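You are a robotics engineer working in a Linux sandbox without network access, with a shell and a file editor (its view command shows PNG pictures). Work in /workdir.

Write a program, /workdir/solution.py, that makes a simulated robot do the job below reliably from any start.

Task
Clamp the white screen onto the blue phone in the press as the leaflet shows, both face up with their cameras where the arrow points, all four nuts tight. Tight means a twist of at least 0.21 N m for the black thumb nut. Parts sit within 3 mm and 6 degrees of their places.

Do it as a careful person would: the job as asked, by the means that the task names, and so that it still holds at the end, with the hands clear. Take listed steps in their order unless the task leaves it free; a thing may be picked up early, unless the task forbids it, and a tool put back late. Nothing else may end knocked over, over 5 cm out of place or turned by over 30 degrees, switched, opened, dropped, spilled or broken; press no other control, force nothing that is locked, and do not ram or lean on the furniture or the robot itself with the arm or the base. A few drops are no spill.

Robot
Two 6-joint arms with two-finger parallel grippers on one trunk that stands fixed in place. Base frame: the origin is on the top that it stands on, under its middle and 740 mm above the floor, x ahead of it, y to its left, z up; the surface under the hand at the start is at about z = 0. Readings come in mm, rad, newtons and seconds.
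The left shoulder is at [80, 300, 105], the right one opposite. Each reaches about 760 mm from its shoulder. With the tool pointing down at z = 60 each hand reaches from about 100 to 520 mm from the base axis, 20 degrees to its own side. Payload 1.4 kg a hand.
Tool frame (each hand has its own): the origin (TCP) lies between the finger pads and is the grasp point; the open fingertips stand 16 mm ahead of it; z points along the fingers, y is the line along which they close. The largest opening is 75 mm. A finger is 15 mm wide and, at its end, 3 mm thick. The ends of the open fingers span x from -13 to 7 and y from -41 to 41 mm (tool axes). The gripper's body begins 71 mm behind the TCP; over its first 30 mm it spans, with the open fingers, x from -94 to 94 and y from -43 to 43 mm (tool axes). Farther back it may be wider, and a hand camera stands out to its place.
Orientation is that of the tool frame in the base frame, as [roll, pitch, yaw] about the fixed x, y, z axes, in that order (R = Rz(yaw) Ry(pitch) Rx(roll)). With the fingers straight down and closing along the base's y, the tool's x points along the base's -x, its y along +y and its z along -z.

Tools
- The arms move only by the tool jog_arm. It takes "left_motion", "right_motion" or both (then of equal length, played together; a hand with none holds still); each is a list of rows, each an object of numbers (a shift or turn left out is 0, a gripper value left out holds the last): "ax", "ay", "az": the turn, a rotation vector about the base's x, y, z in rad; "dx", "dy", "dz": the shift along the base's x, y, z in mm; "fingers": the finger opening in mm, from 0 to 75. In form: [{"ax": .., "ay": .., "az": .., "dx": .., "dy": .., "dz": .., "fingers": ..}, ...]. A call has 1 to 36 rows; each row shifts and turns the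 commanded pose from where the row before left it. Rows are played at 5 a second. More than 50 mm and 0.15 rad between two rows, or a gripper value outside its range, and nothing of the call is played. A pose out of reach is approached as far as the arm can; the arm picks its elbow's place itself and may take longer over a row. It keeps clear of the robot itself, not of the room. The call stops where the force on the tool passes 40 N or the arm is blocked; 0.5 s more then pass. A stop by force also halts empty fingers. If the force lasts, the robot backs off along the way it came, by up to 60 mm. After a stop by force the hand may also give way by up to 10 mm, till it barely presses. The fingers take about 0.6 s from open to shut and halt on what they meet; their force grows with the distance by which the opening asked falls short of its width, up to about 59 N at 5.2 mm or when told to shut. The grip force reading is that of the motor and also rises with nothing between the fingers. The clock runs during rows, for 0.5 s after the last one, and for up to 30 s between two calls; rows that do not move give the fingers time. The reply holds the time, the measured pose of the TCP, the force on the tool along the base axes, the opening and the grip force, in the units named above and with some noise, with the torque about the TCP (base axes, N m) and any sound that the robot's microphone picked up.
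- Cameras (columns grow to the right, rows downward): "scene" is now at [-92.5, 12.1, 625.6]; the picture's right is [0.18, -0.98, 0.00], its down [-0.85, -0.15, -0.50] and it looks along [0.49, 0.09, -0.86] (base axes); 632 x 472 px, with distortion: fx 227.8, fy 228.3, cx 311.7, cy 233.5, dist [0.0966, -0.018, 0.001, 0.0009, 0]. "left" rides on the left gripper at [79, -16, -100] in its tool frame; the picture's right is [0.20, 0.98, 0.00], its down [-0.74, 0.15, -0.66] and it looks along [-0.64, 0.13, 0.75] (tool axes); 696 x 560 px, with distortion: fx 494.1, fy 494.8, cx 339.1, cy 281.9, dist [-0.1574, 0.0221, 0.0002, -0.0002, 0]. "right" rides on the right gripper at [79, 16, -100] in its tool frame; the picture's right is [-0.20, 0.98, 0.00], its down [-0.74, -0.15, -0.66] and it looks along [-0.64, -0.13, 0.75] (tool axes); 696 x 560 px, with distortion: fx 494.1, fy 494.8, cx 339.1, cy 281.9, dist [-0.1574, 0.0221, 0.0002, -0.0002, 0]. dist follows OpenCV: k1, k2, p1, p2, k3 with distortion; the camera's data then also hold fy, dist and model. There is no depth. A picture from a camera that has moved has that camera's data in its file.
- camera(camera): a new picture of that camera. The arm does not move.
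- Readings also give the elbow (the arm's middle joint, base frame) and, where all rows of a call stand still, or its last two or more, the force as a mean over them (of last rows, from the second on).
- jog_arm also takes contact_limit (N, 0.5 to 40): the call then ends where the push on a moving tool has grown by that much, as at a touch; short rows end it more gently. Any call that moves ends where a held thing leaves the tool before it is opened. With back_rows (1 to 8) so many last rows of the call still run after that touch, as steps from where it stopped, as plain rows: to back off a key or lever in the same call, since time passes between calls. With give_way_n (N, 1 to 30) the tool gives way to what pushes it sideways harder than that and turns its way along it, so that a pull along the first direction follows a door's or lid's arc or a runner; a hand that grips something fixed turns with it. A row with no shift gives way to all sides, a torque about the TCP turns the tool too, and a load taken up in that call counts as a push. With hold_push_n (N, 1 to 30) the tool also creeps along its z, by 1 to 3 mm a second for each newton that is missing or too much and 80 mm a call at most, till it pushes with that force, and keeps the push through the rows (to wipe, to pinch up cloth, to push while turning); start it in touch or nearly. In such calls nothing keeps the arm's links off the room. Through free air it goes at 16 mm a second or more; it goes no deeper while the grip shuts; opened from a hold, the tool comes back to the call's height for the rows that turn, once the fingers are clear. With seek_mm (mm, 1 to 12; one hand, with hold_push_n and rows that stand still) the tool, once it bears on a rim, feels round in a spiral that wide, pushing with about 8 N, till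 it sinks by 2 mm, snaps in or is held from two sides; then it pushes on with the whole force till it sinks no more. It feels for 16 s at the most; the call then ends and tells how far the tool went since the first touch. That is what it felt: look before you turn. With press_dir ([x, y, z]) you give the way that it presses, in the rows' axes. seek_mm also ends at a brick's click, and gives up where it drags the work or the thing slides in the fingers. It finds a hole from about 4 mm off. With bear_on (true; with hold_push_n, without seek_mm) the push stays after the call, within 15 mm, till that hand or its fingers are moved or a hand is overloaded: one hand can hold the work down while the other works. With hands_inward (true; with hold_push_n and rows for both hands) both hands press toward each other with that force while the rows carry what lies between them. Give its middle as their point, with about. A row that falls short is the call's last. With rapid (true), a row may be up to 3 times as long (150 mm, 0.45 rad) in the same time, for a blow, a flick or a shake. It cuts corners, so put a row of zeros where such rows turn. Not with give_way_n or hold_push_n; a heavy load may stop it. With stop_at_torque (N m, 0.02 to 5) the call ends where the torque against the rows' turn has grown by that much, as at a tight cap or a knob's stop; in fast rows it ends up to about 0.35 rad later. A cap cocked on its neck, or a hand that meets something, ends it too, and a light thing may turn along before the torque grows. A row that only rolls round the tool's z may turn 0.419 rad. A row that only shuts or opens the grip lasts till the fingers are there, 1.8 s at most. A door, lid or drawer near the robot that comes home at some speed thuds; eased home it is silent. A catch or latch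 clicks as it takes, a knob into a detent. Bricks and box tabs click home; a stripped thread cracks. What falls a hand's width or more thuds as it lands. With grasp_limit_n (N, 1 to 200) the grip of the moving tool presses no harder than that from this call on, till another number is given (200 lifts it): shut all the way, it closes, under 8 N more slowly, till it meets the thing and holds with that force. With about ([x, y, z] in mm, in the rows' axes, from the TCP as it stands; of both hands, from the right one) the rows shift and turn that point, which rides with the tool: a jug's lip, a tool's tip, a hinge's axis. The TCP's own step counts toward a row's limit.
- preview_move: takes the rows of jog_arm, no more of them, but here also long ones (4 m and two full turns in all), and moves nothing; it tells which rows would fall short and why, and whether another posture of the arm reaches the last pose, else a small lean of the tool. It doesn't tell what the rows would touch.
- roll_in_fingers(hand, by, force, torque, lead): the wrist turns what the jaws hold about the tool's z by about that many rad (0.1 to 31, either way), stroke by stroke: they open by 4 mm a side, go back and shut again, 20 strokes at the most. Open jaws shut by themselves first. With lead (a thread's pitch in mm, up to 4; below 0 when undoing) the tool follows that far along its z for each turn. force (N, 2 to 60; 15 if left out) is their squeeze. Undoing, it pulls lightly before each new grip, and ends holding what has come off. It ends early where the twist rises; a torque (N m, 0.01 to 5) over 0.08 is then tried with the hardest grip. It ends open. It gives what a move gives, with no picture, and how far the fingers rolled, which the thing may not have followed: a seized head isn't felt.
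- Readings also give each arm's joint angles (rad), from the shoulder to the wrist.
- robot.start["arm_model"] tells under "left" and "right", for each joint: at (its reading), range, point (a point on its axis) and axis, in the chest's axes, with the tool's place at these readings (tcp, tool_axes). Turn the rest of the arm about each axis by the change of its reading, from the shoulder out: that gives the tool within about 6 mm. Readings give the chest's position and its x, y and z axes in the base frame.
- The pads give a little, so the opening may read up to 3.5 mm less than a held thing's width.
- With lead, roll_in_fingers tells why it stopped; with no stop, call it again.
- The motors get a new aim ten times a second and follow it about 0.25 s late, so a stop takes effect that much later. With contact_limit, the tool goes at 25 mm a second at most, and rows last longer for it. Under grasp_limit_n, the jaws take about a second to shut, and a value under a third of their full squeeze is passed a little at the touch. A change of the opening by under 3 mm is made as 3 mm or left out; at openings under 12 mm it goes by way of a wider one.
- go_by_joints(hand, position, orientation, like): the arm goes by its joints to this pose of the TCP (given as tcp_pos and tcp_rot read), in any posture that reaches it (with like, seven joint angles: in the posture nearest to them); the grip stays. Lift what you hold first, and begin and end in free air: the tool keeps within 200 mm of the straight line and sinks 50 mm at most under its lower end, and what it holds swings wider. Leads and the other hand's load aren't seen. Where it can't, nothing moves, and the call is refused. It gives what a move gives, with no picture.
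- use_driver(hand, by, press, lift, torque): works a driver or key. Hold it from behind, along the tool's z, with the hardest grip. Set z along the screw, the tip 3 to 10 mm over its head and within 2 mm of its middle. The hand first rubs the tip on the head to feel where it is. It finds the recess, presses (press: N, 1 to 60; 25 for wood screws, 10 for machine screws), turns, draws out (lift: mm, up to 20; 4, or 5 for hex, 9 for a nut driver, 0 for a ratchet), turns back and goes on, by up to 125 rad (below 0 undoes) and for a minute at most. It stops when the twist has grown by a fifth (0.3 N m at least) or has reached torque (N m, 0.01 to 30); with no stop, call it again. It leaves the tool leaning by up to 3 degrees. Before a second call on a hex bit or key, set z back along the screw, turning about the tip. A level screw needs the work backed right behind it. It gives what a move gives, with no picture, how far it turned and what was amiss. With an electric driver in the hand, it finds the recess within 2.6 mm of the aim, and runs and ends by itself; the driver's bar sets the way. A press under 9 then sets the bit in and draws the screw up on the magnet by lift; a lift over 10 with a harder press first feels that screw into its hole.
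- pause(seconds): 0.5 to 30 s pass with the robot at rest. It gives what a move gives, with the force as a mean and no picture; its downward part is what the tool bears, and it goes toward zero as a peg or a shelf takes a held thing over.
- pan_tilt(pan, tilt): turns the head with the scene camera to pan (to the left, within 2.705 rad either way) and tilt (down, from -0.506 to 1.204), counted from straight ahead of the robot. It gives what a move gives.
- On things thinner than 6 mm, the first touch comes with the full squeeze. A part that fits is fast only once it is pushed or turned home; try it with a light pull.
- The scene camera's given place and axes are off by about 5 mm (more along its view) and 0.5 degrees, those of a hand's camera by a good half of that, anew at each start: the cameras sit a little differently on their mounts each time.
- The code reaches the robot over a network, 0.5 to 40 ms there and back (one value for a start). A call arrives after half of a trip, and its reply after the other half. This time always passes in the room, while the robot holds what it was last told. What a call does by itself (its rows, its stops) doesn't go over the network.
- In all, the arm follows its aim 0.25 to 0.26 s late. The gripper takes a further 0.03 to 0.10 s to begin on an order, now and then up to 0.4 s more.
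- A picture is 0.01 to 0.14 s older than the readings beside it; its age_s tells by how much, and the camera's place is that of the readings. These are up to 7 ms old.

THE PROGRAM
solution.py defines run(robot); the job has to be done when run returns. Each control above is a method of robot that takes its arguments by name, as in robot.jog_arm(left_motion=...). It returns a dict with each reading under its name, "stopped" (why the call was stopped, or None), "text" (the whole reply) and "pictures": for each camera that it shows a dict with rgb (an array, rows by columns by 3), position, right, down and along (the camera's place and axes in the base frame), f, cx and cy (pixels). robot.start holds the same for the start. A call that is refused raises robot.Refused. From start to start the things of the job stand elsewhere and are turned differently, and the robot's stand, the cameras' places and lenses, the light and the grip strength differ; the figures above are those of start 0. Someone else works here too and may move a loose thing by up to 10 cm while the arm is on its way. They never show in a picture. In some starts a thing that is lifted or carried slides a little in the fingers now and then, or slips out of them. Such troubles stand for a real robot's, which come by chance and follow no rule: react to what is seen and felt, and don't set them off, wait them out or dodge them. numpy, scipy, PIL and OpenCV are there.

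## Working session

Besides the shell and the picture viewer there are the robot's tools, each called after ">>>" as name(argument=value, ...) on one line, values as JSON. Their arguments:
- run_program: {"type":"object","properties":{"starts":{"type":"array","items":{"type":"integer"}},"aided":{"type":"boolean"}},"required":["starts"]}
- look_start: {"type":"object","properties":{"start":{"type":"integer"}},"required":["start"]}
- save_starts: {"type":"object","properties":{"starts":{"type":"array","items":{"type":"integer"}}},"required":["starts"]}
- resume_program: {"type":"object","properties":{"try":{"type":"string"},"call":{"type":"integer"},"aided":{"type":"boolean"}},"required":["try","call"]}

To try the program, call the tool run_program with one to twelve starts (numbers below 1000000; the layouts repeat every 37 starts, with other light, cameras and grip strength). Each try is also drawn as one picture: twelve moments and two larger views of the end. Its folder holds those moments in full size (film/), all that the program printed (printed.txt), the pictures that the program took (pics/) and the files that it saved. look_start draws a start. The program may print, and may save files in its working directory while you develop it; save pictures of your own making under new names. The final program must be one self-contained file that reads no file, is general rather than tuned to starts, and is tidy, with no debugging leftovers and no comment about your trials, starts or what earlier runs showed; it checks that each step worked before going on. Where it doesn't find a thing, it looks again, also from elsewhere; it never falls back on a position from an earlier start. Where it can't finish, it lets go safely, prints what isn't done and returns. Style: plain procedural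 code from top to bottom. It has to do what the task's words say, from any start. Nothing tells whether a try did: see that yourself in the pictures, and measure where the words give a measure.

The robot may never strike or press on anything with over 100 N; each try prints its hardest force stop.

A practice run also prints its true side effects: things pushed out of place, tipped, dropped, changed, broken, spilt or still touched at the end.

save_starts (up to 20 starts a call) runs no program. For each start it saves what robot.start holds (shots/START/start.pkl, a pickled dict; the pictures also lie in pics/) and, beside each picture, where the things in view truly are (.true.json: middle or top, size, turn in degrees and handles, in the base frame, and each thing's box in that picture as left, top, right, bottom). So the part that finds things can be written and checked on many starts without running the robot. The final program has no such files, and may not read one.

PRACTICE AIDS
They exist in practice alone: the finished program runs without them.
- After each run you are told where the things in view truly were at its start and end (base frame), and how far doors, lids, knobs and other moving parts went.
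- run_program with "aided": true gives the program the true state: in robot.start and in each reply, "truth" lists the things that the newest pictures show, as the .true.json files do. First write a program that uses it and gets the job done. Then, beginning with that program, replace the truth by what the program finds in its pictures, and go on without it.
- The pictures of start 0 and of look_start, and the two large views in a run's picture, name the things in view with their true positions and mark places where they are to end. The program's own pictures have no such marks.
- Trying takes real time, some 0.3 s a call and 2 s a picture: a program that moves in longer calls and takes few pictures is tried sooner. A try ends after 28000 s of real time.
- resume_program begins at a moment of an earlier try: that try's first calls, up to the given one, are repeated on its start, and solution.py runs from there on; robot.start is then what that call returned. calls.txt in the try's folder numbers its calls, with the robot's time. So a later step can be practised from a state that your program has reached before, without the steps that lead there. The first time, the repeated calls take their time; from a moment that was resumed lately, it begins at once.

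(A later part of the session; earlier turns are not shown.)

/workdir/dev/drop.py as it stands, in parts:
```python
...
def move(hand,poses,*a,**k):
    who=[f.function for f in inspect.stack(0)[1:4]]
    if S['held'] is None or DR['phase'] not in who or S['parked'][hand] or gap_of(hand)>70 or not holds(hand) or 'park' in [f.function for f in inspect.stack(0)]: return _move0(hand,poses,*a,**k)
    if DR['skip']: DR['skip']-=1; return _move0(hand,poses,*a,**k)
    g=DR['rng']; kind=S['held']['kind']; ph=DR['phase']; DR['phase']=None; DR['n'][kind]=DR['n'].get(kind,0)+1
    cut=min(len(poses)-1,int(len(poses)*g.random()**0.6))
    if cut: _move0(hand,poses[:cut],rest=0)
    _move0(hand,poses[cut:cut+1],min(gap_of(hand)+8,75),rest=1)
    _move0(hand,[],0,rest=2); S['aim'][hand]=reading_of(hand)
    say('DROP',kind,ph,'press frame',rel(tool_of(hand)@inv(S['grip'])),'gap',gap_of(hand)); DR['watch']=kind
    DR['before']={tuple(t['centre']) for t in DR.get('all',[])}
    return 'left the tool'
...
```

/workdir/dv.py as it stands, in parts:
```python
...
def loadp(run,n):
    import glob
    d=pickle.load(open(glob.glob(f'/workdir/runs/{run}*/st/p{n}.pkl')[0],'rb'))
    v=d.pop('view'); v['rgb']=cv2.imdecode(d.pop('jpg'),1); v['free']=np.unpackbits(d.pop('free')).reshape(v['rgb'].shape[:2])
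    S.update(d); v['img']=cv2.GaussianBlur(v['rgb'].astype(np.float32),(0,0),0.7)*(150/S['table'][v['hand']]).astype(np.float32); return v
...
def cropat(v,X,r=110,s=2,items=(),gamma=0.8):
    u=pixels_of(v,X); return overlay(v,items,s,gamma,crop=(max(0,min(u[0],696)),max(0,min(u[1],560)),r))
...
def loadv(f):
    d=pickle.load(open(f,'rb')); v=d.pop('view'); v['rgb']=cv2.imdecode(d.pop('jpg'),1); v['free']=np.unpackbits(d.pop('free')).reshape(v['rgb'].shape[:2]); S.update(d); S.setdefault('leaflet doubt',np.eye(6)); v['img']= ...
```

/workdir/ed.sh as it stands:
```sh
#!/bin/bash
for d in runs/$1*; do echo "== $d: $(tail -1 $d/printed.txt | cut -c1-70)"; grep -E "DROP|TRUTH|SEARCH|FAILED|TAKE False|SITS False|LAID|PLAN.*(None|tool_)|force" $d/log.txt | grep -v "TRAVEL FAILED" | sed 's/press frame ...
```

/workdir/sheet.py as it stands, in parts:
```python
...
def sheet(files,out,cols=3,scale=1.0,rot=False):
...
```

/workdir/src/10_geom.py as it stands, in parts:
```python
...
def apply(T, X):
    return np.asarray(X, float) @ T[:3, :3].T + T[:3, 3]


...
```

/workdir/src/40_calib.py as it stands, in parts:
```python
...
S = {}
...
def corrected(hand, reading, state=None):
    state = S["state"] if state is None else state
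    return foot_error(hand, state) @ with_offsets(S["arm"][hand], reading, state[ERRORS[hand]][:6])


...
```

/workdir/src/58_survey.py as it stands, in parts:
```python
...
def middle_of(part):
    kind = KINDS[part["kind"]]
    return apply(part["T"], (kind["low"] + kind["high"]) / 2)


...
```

```bash
cd /workdir && ./ed.sh 030 120 48
```

```text
== runs/030_start0: Not done: putting in place: nut; tightening the nuts
[46 p21] SEARCH True []
[103 p36] DROP stop follow P (-71.2 36.7 79.6 y90.2 t0.2) gap 0
[106 p37] TRUTH stop [354, 25, 22] tilt 180 P [-3. 28. 22.]
[108 p38] SITS False stop
[110 p39] SEARCH True ['(351 28.7 12.3 y99.2 t5.5)']
[110 p39] PLAN stop left slot None cost 5 seat [-6.5, -2, -1.57, 0.13, 0.1] gap 45 at (351 28.7 12.3 y99.2 t5.5)
[122 p42]   STOP jog_arm stopped in row 6 (left hand): the force on the tool changed by as much as was asked; the comman
[124 p42] LAID
[126 p43] TRUTH stop [172, -3, 7] tilt 180 P [  26. -154.    7.]
[136 p45] DROP stop follow P (-70.3 35.9 79.3 y89.7 t0.3) gap 0
[139 p46] TRUTH stop [292, 28, 22] tilt 180 P [ -5. -34.  22.]
[141 p47] SITS False stop
[143 p48] SEARCH True ['(299.4 20.3 12.6 y-72 t1.4)']
[164 p54] PLAN stop left slot None cost 4.3 seat [-6.5, -2, -1.57, -0.13, -0.2] gap 45 at (553.2 246 -1.5 y170.5 t0.1)
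[178 p57]   STOP jog_arm stopped in row 6 (left hand): the force on the tool changed by as much as was asked; the comman
[180 p57] LAID
[192 p60] DROP stop follow P (-179 1.1 52.7 y153.1 t2.5) gap 0
[196 p61] TRUTH stop [327, 199, 7] tilt 0 P [-177.    1.    7.]
[196 p61] SEARCH True []
[233 p71] DROP phone settle P (-0.4 1.2 36.9 y-0.2 t0.2) gap 0
[252 p76] DROP screen follow P (2.1 23.3 84.1 y-4.3 t2.3) gap 0
[256 p77] TRUTH screen [402, 8, 11] tilt 18 P [14. 77. 11.]
[256 p77] SEARCH True ['(402.3 5.4 7.8 y-88.8 t17.9)']
[268 p79] TAKE False gap 74.8 grip 0.1
[296 p86] SITS False screen
[331 p95] DROP pad follow P (-29.7 11.2 86.1 y-176.2 t0.7) gap 0
[335 p96] TRUTH pad [339, 87, 41] tilt 22 P [-64.  13.  41.]
[335 p96] SEARCH True ['(340.7 87.9 35.2 y-68.7 t21.8)']
[390 p111] DROP spring follow P (204.7 -124 39.8 y174.2 t1.2) gap 0
[394 p112] TRUTH spring [196, -186, 6] tilt 0 P [ 209. -129.    6.]
[394 p112] SEARCH True []
[406 p115] DROP spring follow P (309 -83.8 46 y113.7 t2.3) gap 0
[410 p116] TRUTH spring [238, -297, 6] tilt 0 P [320. -86.   6.]
[410 p116] SEARCH True []
[476 p135] DROP spring follow P (220.3 1.2 74.8 y133.7 t1.3) gap 0
[480 p136] TRUTH spring [308, -229, 6] tilt 0 P [252. -17.   6.]
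[480 p136] SEARCH True []
[574 p164] DROP nut settle P (98.1 35.5 77.8 y120.3 t0.1) gap 0
[581 p167] SITS False nut
[585 p169] SEARCH True ['(361.8 -100.6 8.7 y-90 t48.2)']
[635 p183] APPROACH FAILED
[635 p183] TAKE False gap 47.6 grip 0.2
[637 p184] APPROACH FAILED
[637 p184] TAKE False gap 39.8 grip 0
[639 p185] SEARCH True ['(361.4 -101.3 8.2 y-64.1 t48.2)']
[644 p187] APPROACH FAILED
[644 p187] TAKE False gap 45.6 grip 0
[660 p192] DROP nut settle P (98.9 35.6 72 y74.7 t0.1) gap 0
== runs/030_start1: Not done: putting in place: stop, phone, screen, pad, plate, spring, n
[59 p27] SEARCH True []
[97 p36] DROP stop follow P (-69.8 37 81.2 y89.8 t0.4) gap 0
[100 p37] TRUTH stop [404, -28, 12] tilt 18 P [-50.  79.  12.]
[102 p38] SITS False stop
[144 p58] SEARCH False []
[157 p61] DROP stop follow P (-36 -3.7 93.9 y59.6 t2.3) gap 0
[161 p62] TRUTH stop [305, -50, 22] tilt 0 P [-28. -21.  22.]
[200 p81] SEARCH False ['(314.6 -50.1 13.8 y-36.7 t0.2)']
[212 p84] DROP stop follow P (65.4 36 82.2 y4.3 t0.7) gap 0
[215 p85] TRUTH stop [307, -98, 22] tilt 0 P [ 20. -19.  22.]
[217 p86] SITS False stop
[221 p88] SEARCH True ['(309.2 -90.2 13 y35.2 t0.3)', '(408.4 -20.3 4.5 y29.8 t18.7)']
[272 p101] PLAN stop left slot None cost 6.2 seat [-2, -6.5, 0, -0.13, 0] gap 45 at (408.3 -20.3 4.5 y29.8 t18.7)
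[275 p102] APPROACH FAILED
[275 p102] TAKE False gap 45.2 grip 0.1
[318 p122] SEARCH False []
[332 p129] SEARCH True ['(408.7 -24.6 8.5 y27.8 t20.2)', '(387 82.4 1.3 y50.2 t30.3)']
[332 p129] PLAN stop right slot None cost 4.5 seat [-2, -6.5, 0, 0, 0] gap 39 at (408.7 -24.6 8.5 y27.8 t20.2)
[334 p130] APPROACH FAILED
[334 p130] TAKE False gap 39.6 grip 0
[334 p130] PLAN stop left slot None cost 12.7 seat [-2, -6.5, 0, 0.52, 0.28] gap 45 at (387 82.4 1.3 y50.2 t30.3)
[337 p131] APPROACH FAILED
[337 p131] TAKE False gap 46.8 grip 0
[379 p151] SEARCH False []
[421 p171] SEARCH False []
[455 p187] SEARCH True ['(408.9 -20.6 3.9 y29.7 t18.2)']
[457 p188] APPROACH FAILED
[457 p188] TAKE False gap 44.8 grip 0.2
[500 p208] SEARCH False []
[512 p214] SEARCH True ['(409.3 -18.9 4 y31.1 t15.4)']
[512 p214] PLAN stop right slot None cost 6.4 seat [-2, -6.5, 0, 0.26, 0] gap 45 at (409.3 -18.9 4 y31.1 t15.4)
[514 p215] APPROACH FAILED
[514 p215] TAKE False gap 44.8 grip 0.1
[526 p221] SEARCH True ['(408.2 -25.1 8.5 y27.8 t19.6)', '(381.8 70.6 7.8 y160 t27)']
[528 p222] APPROACH FAILED
[528 p222] TAKE False gap 44.8 grip 0.1
[528 p222] PLAN stop right slot None cost 4.8 seat [-2, -6.5, 0, 0, 0] gap 39 at (408.1 -25.1 8.5 y27.8 t19.6)
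[530 p223] APPROACH FAILED
[530 p223] TAKE False gap 39.2 grip 0.1
[572 p243] SEARCH False []
[615 p263] SEARCH False []
[657 p283] SEARCH False []
[667 p288] SEARCH True ['(381.7 67.4 7.3 y-170.9 t23.9)']
[667 p288] PLAN stop left slot None cost 6.5 seat [-6.5, -2, 1.57, 0, 0] gap 45 at (381.7 67.4 7.3 y-170.9 t23.9)
[670 p289] APPROACH FAILED
[670 p289] TAKE False gap 46.4 grip 0
[695 p301] SEARCH True ['(410.8 30.4 20.1 y-171.6 t88.8)']
[695 p301] PLAN stop left slot tool_across cost 14.2 seat [-6.5, -2, 1.57, 0.26, 0] gap 39 at (410.8 30.4 20.1 y-171.6 t
== runs/030_start2: Not done: putting in place: nut; tightening the nuts
[66 p30] SEARCH True []
[68 p31] APPROACH FAILED
[68 p31] TAKE False gap 44.8 grip 0
[105 p40] DROP stop follow P (40.7 -29.7 88 y-84.6 t1.4) gap 0
[109 p41] TRUTH stop [207, 31, 7] tilt 180 P [  -9. -118.    7.]
[109 p41] SEARCH True ['(211.5 21.4 -4.3 y-117.9 t4)']
[123 p45] DROP stop settle P (-69.2 35.3 36.8 y89.6 t0.2) gap 0
[124 p46] TRUTH stop [314, 51, 22] tilt 180 P [-29. -12.  22.]
[130 p48] SITS False stop
[132 p49] SEARCH True ['(211.5 21 -4.3 y-117.9 t4)', '(304.9 52.7 14.2 y123.8 t2.4)']
[146 p53] DROP stop settle P (-69.4 37.8 34.8 y89.7 t0.1) gap 0
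[147 p54] TRUTH stop [334, 69, 22] tilt 180 P [-47.   9.  22.]
[153 p56] SITS False stop
[155 p57] SEARCH True ['(211.4 20.9 -4.3 y-117.9 t4)', '(340.4 75.2 11.8 y10 t0.7)']
[234 p77] DROP phone rise P (-248.8 66.8 15.6 y-15.4 t12.8) gap 0
[236 p77] TAKE False gap 65.6 grip 0.2
[238 p78] SEARCH True ['(391.1 270.5 5.8 y-105.3 t12.5)']
[272 p87] DROP screen follow P (5.8 65 92.4 y3 t5.7) gap 0
[276 p88] TRUTH screen [426, 17, 9] tilt 7 P [  5. 101.   9.]
[276 p88] SEARCH True ['(426.9 16.9 6.4 y-81.2 t6.6)']
[340 p103] DROP plate follow P (204.9 69.9 105.4 y-84.8 t9.6) gap 0
[344 p104] TRUTH plate [401, -197, 27] tilt 13 P [219.  76.  27.]
[344 p104] SEARCH True ['(402.6 -194.1 9 y170.8 t11.6)']
[373 p112] SEARCH True []
[416 p124] DROP spring follow P (169.6 26.8 76.6 y-140.6 t0.3) gap 0
[420 p125] TRUTH spring [389, -212, 9] tilt 90 P [234.  63.   9.]
[420 p125] SEARCH True ['(393.5 -219.9 8.1 y-49.1 t90.4)']
[420 p125] PLAN spring right slot tool_across cost 4.1 seat [0, 0, 3.14, 0.52, 0] gap 29 at (393.5 -219.9 8.1 y-49.1 t90
[433 p128]   STOP jog_arm stopped in row 2 (right hand): the force on the tool passed its limit at 45 N (the readings ar
[435 p128] LAID
[437 p129] TRUTH spring [367, -127, 6] tilt 0 P [149.  41.   6.]
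[463 p136] APPROACH FAILED
[463 p136] TAKE False gap 34.8 grip 0.1
[544 p158] DROP nut rise P (20 -155 10.4 y-74.7 t0.3) gap 0
[546 p158] TAKE False gap 37 grip 0.1
[548 p159] SEARCH True []
[582 p167] DROP nut rise P (150.2 -67.9 34 y15 t0.3) gap 0
[584 p167] TAKE False gap 37 grip 0.1
[586 p168] SEARCH True []
[622 p177] DROP nut follow P (97.6 -37 79.2 y29.8 t0.1) gap 0.3
[625 p178] TRUTH nut [252, -68, 14] tilt 146 P [ 90. -74.  14.]
[627 p179] SITS False nut
[629 p180] SEARCH True ['(255.7 -69.3 8.5 y157 t34.6)']
[671 p193] SITS False nut
[696 p200] SITS False nut
[724 p208] SITS False nut
[726 p209] APPROACH FAILED
[726 p209] TAKE False gap 45.9 grip 0
== runs/030_start3: Not done: putting in place: nut; tightening the nuts
[41 p19] SEARCH True []
[53 p22] DROP stop follow P (29.6 -73.6 82.4 y-90.7 t2.5) gap 0
[57 p23] TRUTH stop [242, -37, 7] tilt 0 P [ 10. -83.   7.]
[57 p23] SEARCH True []
[67 p25] DROP stop rise P (10.5 -182.6 9.2 y-172.8 t0.3) gap 28.1
[71 p25]   STOP jog_arm stopped in row 3 (right hand): the force on the tool changed by as much as was asked; the comman
[73 p25] LAID
[73 p25] TAKE False gap 41 grip 0.1
[75 p26] TRUTH stop [186, 23, 7] tilt 0 P [ -51. -139.    7.]
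[128 p42] DROP stop settle P (-71.6 41.8 33.1 y90.1 t1.5) gap 0
[131 p43] TRUTH stop [356, 37, 22] tilt 0 P [-63.  31.  22.]
[161 p50] PLAN phone left slot tool_beside cost 2.1 seat [0, 4, 0, 0, 0] gap 68 at (458.6 210.2 6.5 y-98.8 t15.9)
[183 p55] DROP phone follow P (-9.5 45 94.6 y4 t5.8) gap 0
[187 p56] TRUTH phone [417, 50, 18] tilt 2 P [-77.  92.  18.]
[193 p59] SEARCH True ['(416.7 51.4 12.7 y-106 t1.6)']
[218 p66] SEARCH True ['(427 55.2 7.8 y-92.6 t17.8)']
[218 p66] PLAN screen left slot tool_beside cost 4.7 seat [12, 4, 0, 0.26, 0] gap 68 at (427 55.2 7.8 y-92.6 t17.8)
[271 p77] DROP pad follow P (-81.3 43.4 78 y23.4 t1.1) gap 0
[275 p78] TRUTH pad [416, 98, 14] tilt 167 P [-125.   91.   14.]
[275 p78] SEARCH True ['(422.6 99.2 3.9 y111.6 t8.9)']
[344 p96] DROP spring settle P (100.4 -34.1 71.7 y-180 t0.7) gap 7.4
[352 p99] TRUTH spring [287, -126, 71] tilt 35 P [ 99. -39.  71.]
[354 p100] SITS False spring
[356 p101] SEARCH True ['(290.1 -123.7 62.1 y-157.1 t34.4)']
[373 p106] DROP spring settle P (96.3 -35.9 70.2 y-149.8 t0.2) gap 0
[375 p107] TRUTH spring [353, -275, 9] tilt 90 P [248.  27.   9.]
[376 p107]   STOP jog_arm stopped in row 5 (right hand): the force on the tool passed its limit at 53 N (the readings ar
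[387 p111] SEARCH True ['(357.3 -269.2 7.1 y54.2 t90.3)']
[387 p111] PLAN spring right slot tool_across cost 2.8 seat [0, 0, 3.14, 0.77, 0] gap 29 at (357.3 -269.2 7.1 y54.2 t90.
[400 p114]   STOP jog_arm stopped in row 2 (right hand): the force on the tool changed by as much as was asked; the comm
[402 p114] LAID
[404 p115] TRUTH spring [316, -240, 6] tilt 0 P [213. -10.   6.]
[419 p119] DROP spring settle P (98.6 -34.8 72 y-179.9 t0.1) gap 9.7
[420 p119]   STOP jog_arm stopped in row 5 (right hand): the force on the tool passed its limit at 40 N (the readings ar
[422 p120] TRUTH spring [292, -126, 70] tilt 26 P [ 99. -34.  70.]
[428 p122] SITS False spring
[430 p123] SEARCH True ['(295 -128.9 59.2 y-22 t21.2)']
[562 p164] DROP nut follow P (127.3 48.6 75 y-164.6 t1.9) gap 0
[566 p165] TRUTH nut [375, -182, 7] tilt 180 P [155.  49.   7.]
[566 p165] SEARCH True []
[580 p168] DROP nut follow P (108.1 -76.5 86.1 y72.5 t6.4) gap 0
[584 p169] TRUTH nut [238, -140, 7] tilt 0 P [113. -88.   7.]
[584 p169] SEARCH True []
[608 p176] SITS False nut
[621 p179] DROP nut follow P (101.2 16 83.4 y95.7 t2.6) gap 0
[625 p180] TRUTH nut [336, -128, 52] tilt 155 P [101.  10.  52.]
[664 p199] SEARCH False []
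[686 p206] SEARCH True ['(334.1 -126.9 40.4 y-0 t0.2)']
```

```bash
cd /workdir && cat pv.py sheet.py | head -40; sed -n '/^\[574 /,/^\[700 /p' runs/030_start0/log.txt | grep -v "spot\|press \|settle\| mv" | cut -c1-130 | tail -22; echo; sed -n '/^\[562 /,/^\[622 /p' runs/030_start3/log.txt | grep -v "spot\|press \|settle" | cut -c1-130 | tail -22
```

```text
from dv import *
run=sys.argv[1]; ims=[]
for n in map(int,sys.argv[2].split(',')):
    v=loadv(f'runs/{run}/st/p{n}.pkl'); X=apply(corrected(v['hand'],v['reading']),(0,0,20)); r=int(sys.argv[3]) if len(sys.argv)>3 else 110
    im=cropat(v,X,r,220/r); cv2.putText(im,str(n),(5,20),0,0.7,(0,255,255),2); ims.append(im)
sheet(ims,'v/s.png',4)
import sys,cv2,numpy as np,glob
def sheet(files,out,cols=3,scale=1.0,rot=False):
    ims=[]
    for f in files:
        im=cv2.imread(f) if isinstance(f,str) else f
        if rot: im=im[::-1,::-1].copy()
        if scale!=1: im=cv2.resize(im,None,fx=scale,fy=scale,interpolation=cv2.INTER_AREA if scale<1 else cv2.INTER_CUBIC)
        if isinstance(f,str): cv2.putText(im,f.split('/')[-1][:-4],(5,18),0,0.6,(0,255,255),2)
        ims.append(im)
    H=max(i.shape[0] for i in ims);W=max(i.shape[1] for i in ims)
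    ims=[np.pad(i,((0,H-i.shape[0]),(0,W-i.shape[1]),(0,0))) for i in ims]
    while len(ims)%cols: ims.append(ims[0]*0)
    cv2.imwrite(out,np.vstack([np.hstack(ims[i:i+cols]) for i in range(0,len(ims),cols)]))
if __name__=='__main__':
    import argparse
    a=argparse.ArgumentParser();a.add_argument('files',nargs='+');a.add_argument('-o',default='v/s.png');a.add_argument('-c',type=int,default=3);a.add_argument('-s',type=float,default=1);a.add_argument('-r',action='store_true')
    a=a.parse_args(); sheet(a.files,a.o,a.c,a.s,a.r)
[938 p273] PUT True
[941 p274]  refit nut 0.86 294 d [-0.9  0.4 -6.3  0.3  0.8  0. ]
[943 p275]  refit nut 0.83 248 d [-1.2 -0.1 -6.2  0.2  1.4  0. ]
[943 p275] SITS False nut
[943 p275] PLAN nut right slot 0 cost 1.1 seat [0.0, 0.0, 0.26, 0.26, 0.0] gap 46 at (359.6 -75.5 53.0 y-15.1 t1.4)
[945 p276]  refit nut 0.83 263 d [ 0.5  0.1 -0.5  0.1 -0.3  0. ]
[947 p277]  refit nut 0.86 296 d [ 0.3 -0.5 -0.2 -0.2  0.1  0. ]
[954 p278]  refit nut 0.98 306 d [ 0.3 -0.  -0.8 -0.2 -1.3 -0. ]
[954 p278] TAKE True gap 28.9 grip 22.5
[956 p279]  refit nut 0.98 306 d [ 0.1 -0.  -0.  -0.  -0.2  0. ]
[958 p280]  refit nut 0.98 306 d [ 0.  -0.  -0.  -0.  -0.1  0. ]
[963 p280] PUT True
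[966 p281]  refit nut 0.86 290 d [-0.9  0.1 -6.2  0.3  0.8  0. ]
[968 p282]  refit nut 0.85 250 d [-1.4 -0.1 -6.2 -0.   1.2 -0. ]
[968 p282] SITS False nut
[968 p282] PLAN nut right slot 0 cost 1.3 seat [0.0, 0.0, 2.88, -0.26, 0.0] gap 46 at (359.4 -75.4 53.1 y-15.2 t1.2)
[970 p283]  refit nut 0.55 175 d [ 0.6  0.1 -0.5 -0.2 -0.4  0. ]
[970 p283] FORGET nut
[970 p283] APPROACH FAILED
[970 p283] TAKE False gap 45.9 grip 0.0
[970 p283] KIND nut False 799
[970 p283] real 799 0.00 0.00 0.00 0.00

[1198 p345]  refit nut 0.72 257 d [-1.   0.6 -6.3 -0.2  0.9  0. ]
[1200 p346]  refit nut 0.66 198 d [-1.1  0.4 -6.6  0.1  0.5 -0. ]
[1200 p346] FORGET nut
[1200 p346] SITS False nut
[1204 p348] SEARCH True ['(362.9 71.8 49.9 y-157.8 t2.0)']
[1204 p348] PLAN nut left slot 3 cost 0.8 seat [0.0, 0.0, 1.31, 0.26, 0.0] gap 46 at (362.9 71.8 49.9 y-157.8 t2.0)
[1206 p349]  refit nut 0.81 268 d [ 2.3 -1.2  2.2  0.1 -1.6  0. ]
[1208 p350]  refit nut 0.85 315 d [-0.  -0.5  0.  -0.2 -0.4 -0. ]
[1210 p350]   mv 1 miss [ 0.8 -0.2 -1.1  0.1 -0.1 -0.1] F [ 2.  -0.9  0. ]
[1213 p351]  refit nut 0.99 321 d [ 1.3 -0.1  0.5 -0.1 -0.8 -0. ]
[1213 p351] TAKE True gap 29.2 grip 25.4
[1215 p352]  refit nut 0.98 320 d [ 0.2  0.  -0.2 -0.  -0.2 -0. ]
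[1217 p353]  refit nut 0.98 321 d [ 0.2  0.  -0.1  0.1 -0.1  0. ]
[1221 p353]   mv 1 miss [-0.4  0.2  1.5 -0.1 -0.2 -0.1] F [ 0.5 -0.1  0.4]
[1222 p353]   mv 1 miss [-0.1  0.3  1.  -0.1 -0.2 -0.1] F [ 1.3 -0.2  1.3]
[1222 p353] PUT True
[1225 p354]  refit nut 0.79 285 d [-1.4 -0.2 -6.3  0.1  0.7  0. ]
[1227 p355]  refit nut 0.71 222 d [-1.5 -0.1 -6.  -0.   1.1  0. ]
[1227 p355] FORGET nut
[1227 p355] SITS False nut
[1227 p355] KIND nut False 947
[1227 p355] real 947 0.00 0.00 0.00
```

```bash
cd /workdir && grep -n "TAKE True" runs/030_start3/log.txt | tail -22 | head -12 | cut -c1-40 | tr '\n' ' '; grep -n "TAKE True" runs/030_start0/log.txt | head -6 | cut -c1-30| tr '\n' ' '
cat > pw.py <<'E'
from dv import *
# close crops of the held or nearest part
ims=[]
for a in sys.argv[1:]:
    run,n=a.split(':'); v=loadv(glob.glob(f'runs/{run}*/st/p{n}.pkl')[0]); X=apply(corrected(v['hand'],v['reading']),(0,0,12))
    p=S['held'] or min(S['parts'],key=lambda p:np.linalg.norm(middle_of(p)-X))
    if S['held'] is None: X=middle_of(p)
    im=cropat(v,X,80,2.2,gamma=0.45); cv2.putText(im,a,(5,20),0,0.6,(0,255,255),2); ims.append(im)
sheet(ims,'v/s.png',4)
E
python pw.py 030_start0:278 030_start0:163 030_start3:351 030_start3:163 030_start0:35 030_start0:42 030_start0:41 030_start0:34
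```

```text
570:[539 p158] TAKE True gap 28.4 grip 2 591:[559 p164] TAKE True gap 28.6 grip 2 613:[577 p168] TAKE True gap 29.0 grip 2 634:[594 p172] TAKE True gap 29.0 grip 2 658:[618 p179] TAKE True gap 28.4 grip 2 716:[674 p202] TAKE True gap 28.6 grip 2 743:[696 p209] TAKE True gap 28.4 grip 2 873:[834 p236] TAKE True gap 28.6 grip 2 894:[859 p242] TAKE True gap 29.0 grip 2 917:[885 p249] TAKE True gap 29.0 grip 2 947:[913 p258] TAKE True gap 29.2 grip 2 978:[941 p268] TAKE True gap 29.0 grip 2 37:[56 p24] TAKE True gap 28.2 61:[78 p30] TAKE True gap 28.6 83:[100 p36] TAKE True gap 28. 113:[119 p42] TAKE True gap 28 129:[133 p45] TAKE True gap 28 158:[152 p51] TAKE True gap 28 
```

View /workdir/v/s.png

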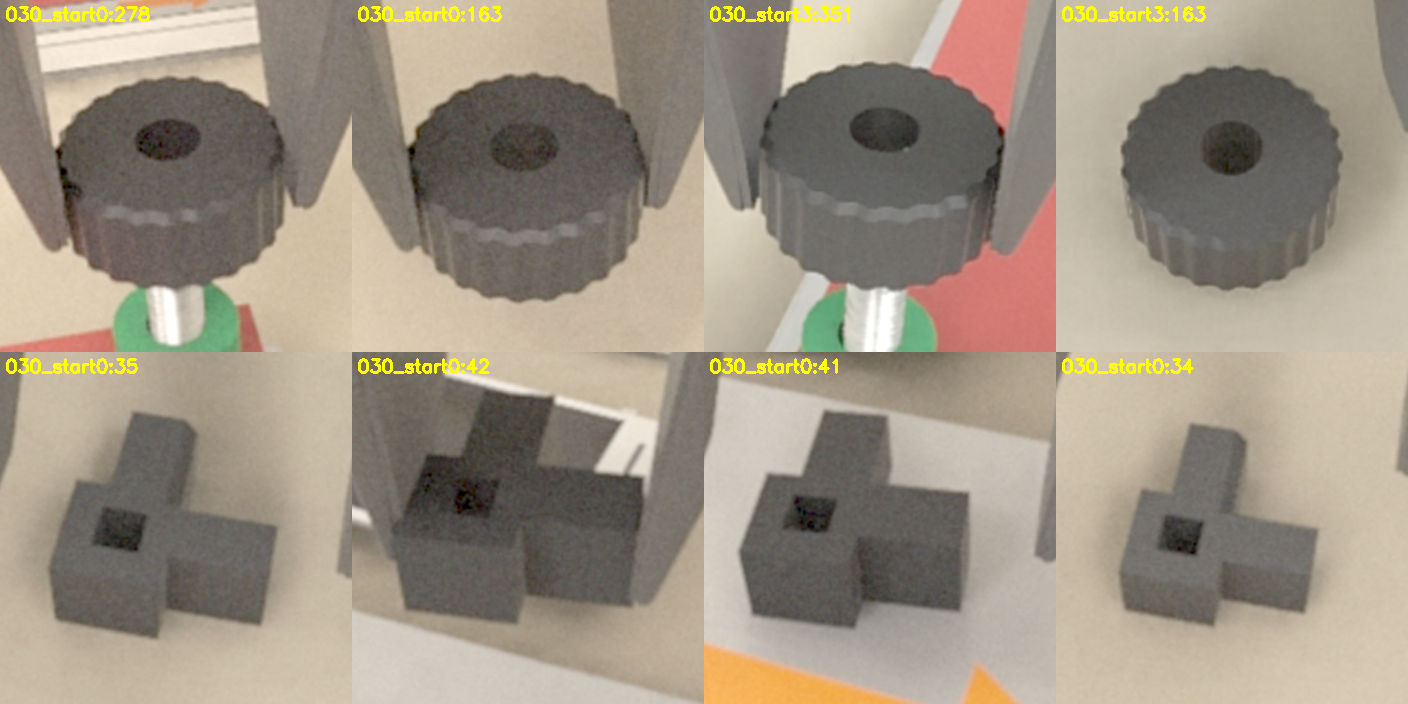

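```bash
cd /workdir && sed -n '/^\[548 /,/^\[900 /p' runs/030_start3/log.txt | grep -E "PLAN|TRUTH|DROP|SITS|PUT|SEARCH|STOP|LAID|APPR" | sed 's/seat \[[^]]*\]//; s/press frame/P/' | cut -c1-110 | head -60; grep -A3 "^\[6\(06\|08\|03\|04\) " runs/030_start3/log.txt | grep refit | cut -c1-90
```

```text
[606 p175]  refit nut 0.80 279 d [-0.5 -0.1 -6.1  0.   0.5  0. ]
[608 p176]  refit nut 0.78 226 d [-0.3 -0.3 -6.3 -0.1 -0.1 -0. ]
[610 p177]  refit nut 0.72 225 d [ 0.2 -0.6 -0.7 -1.1 -0.4  0. ]
```

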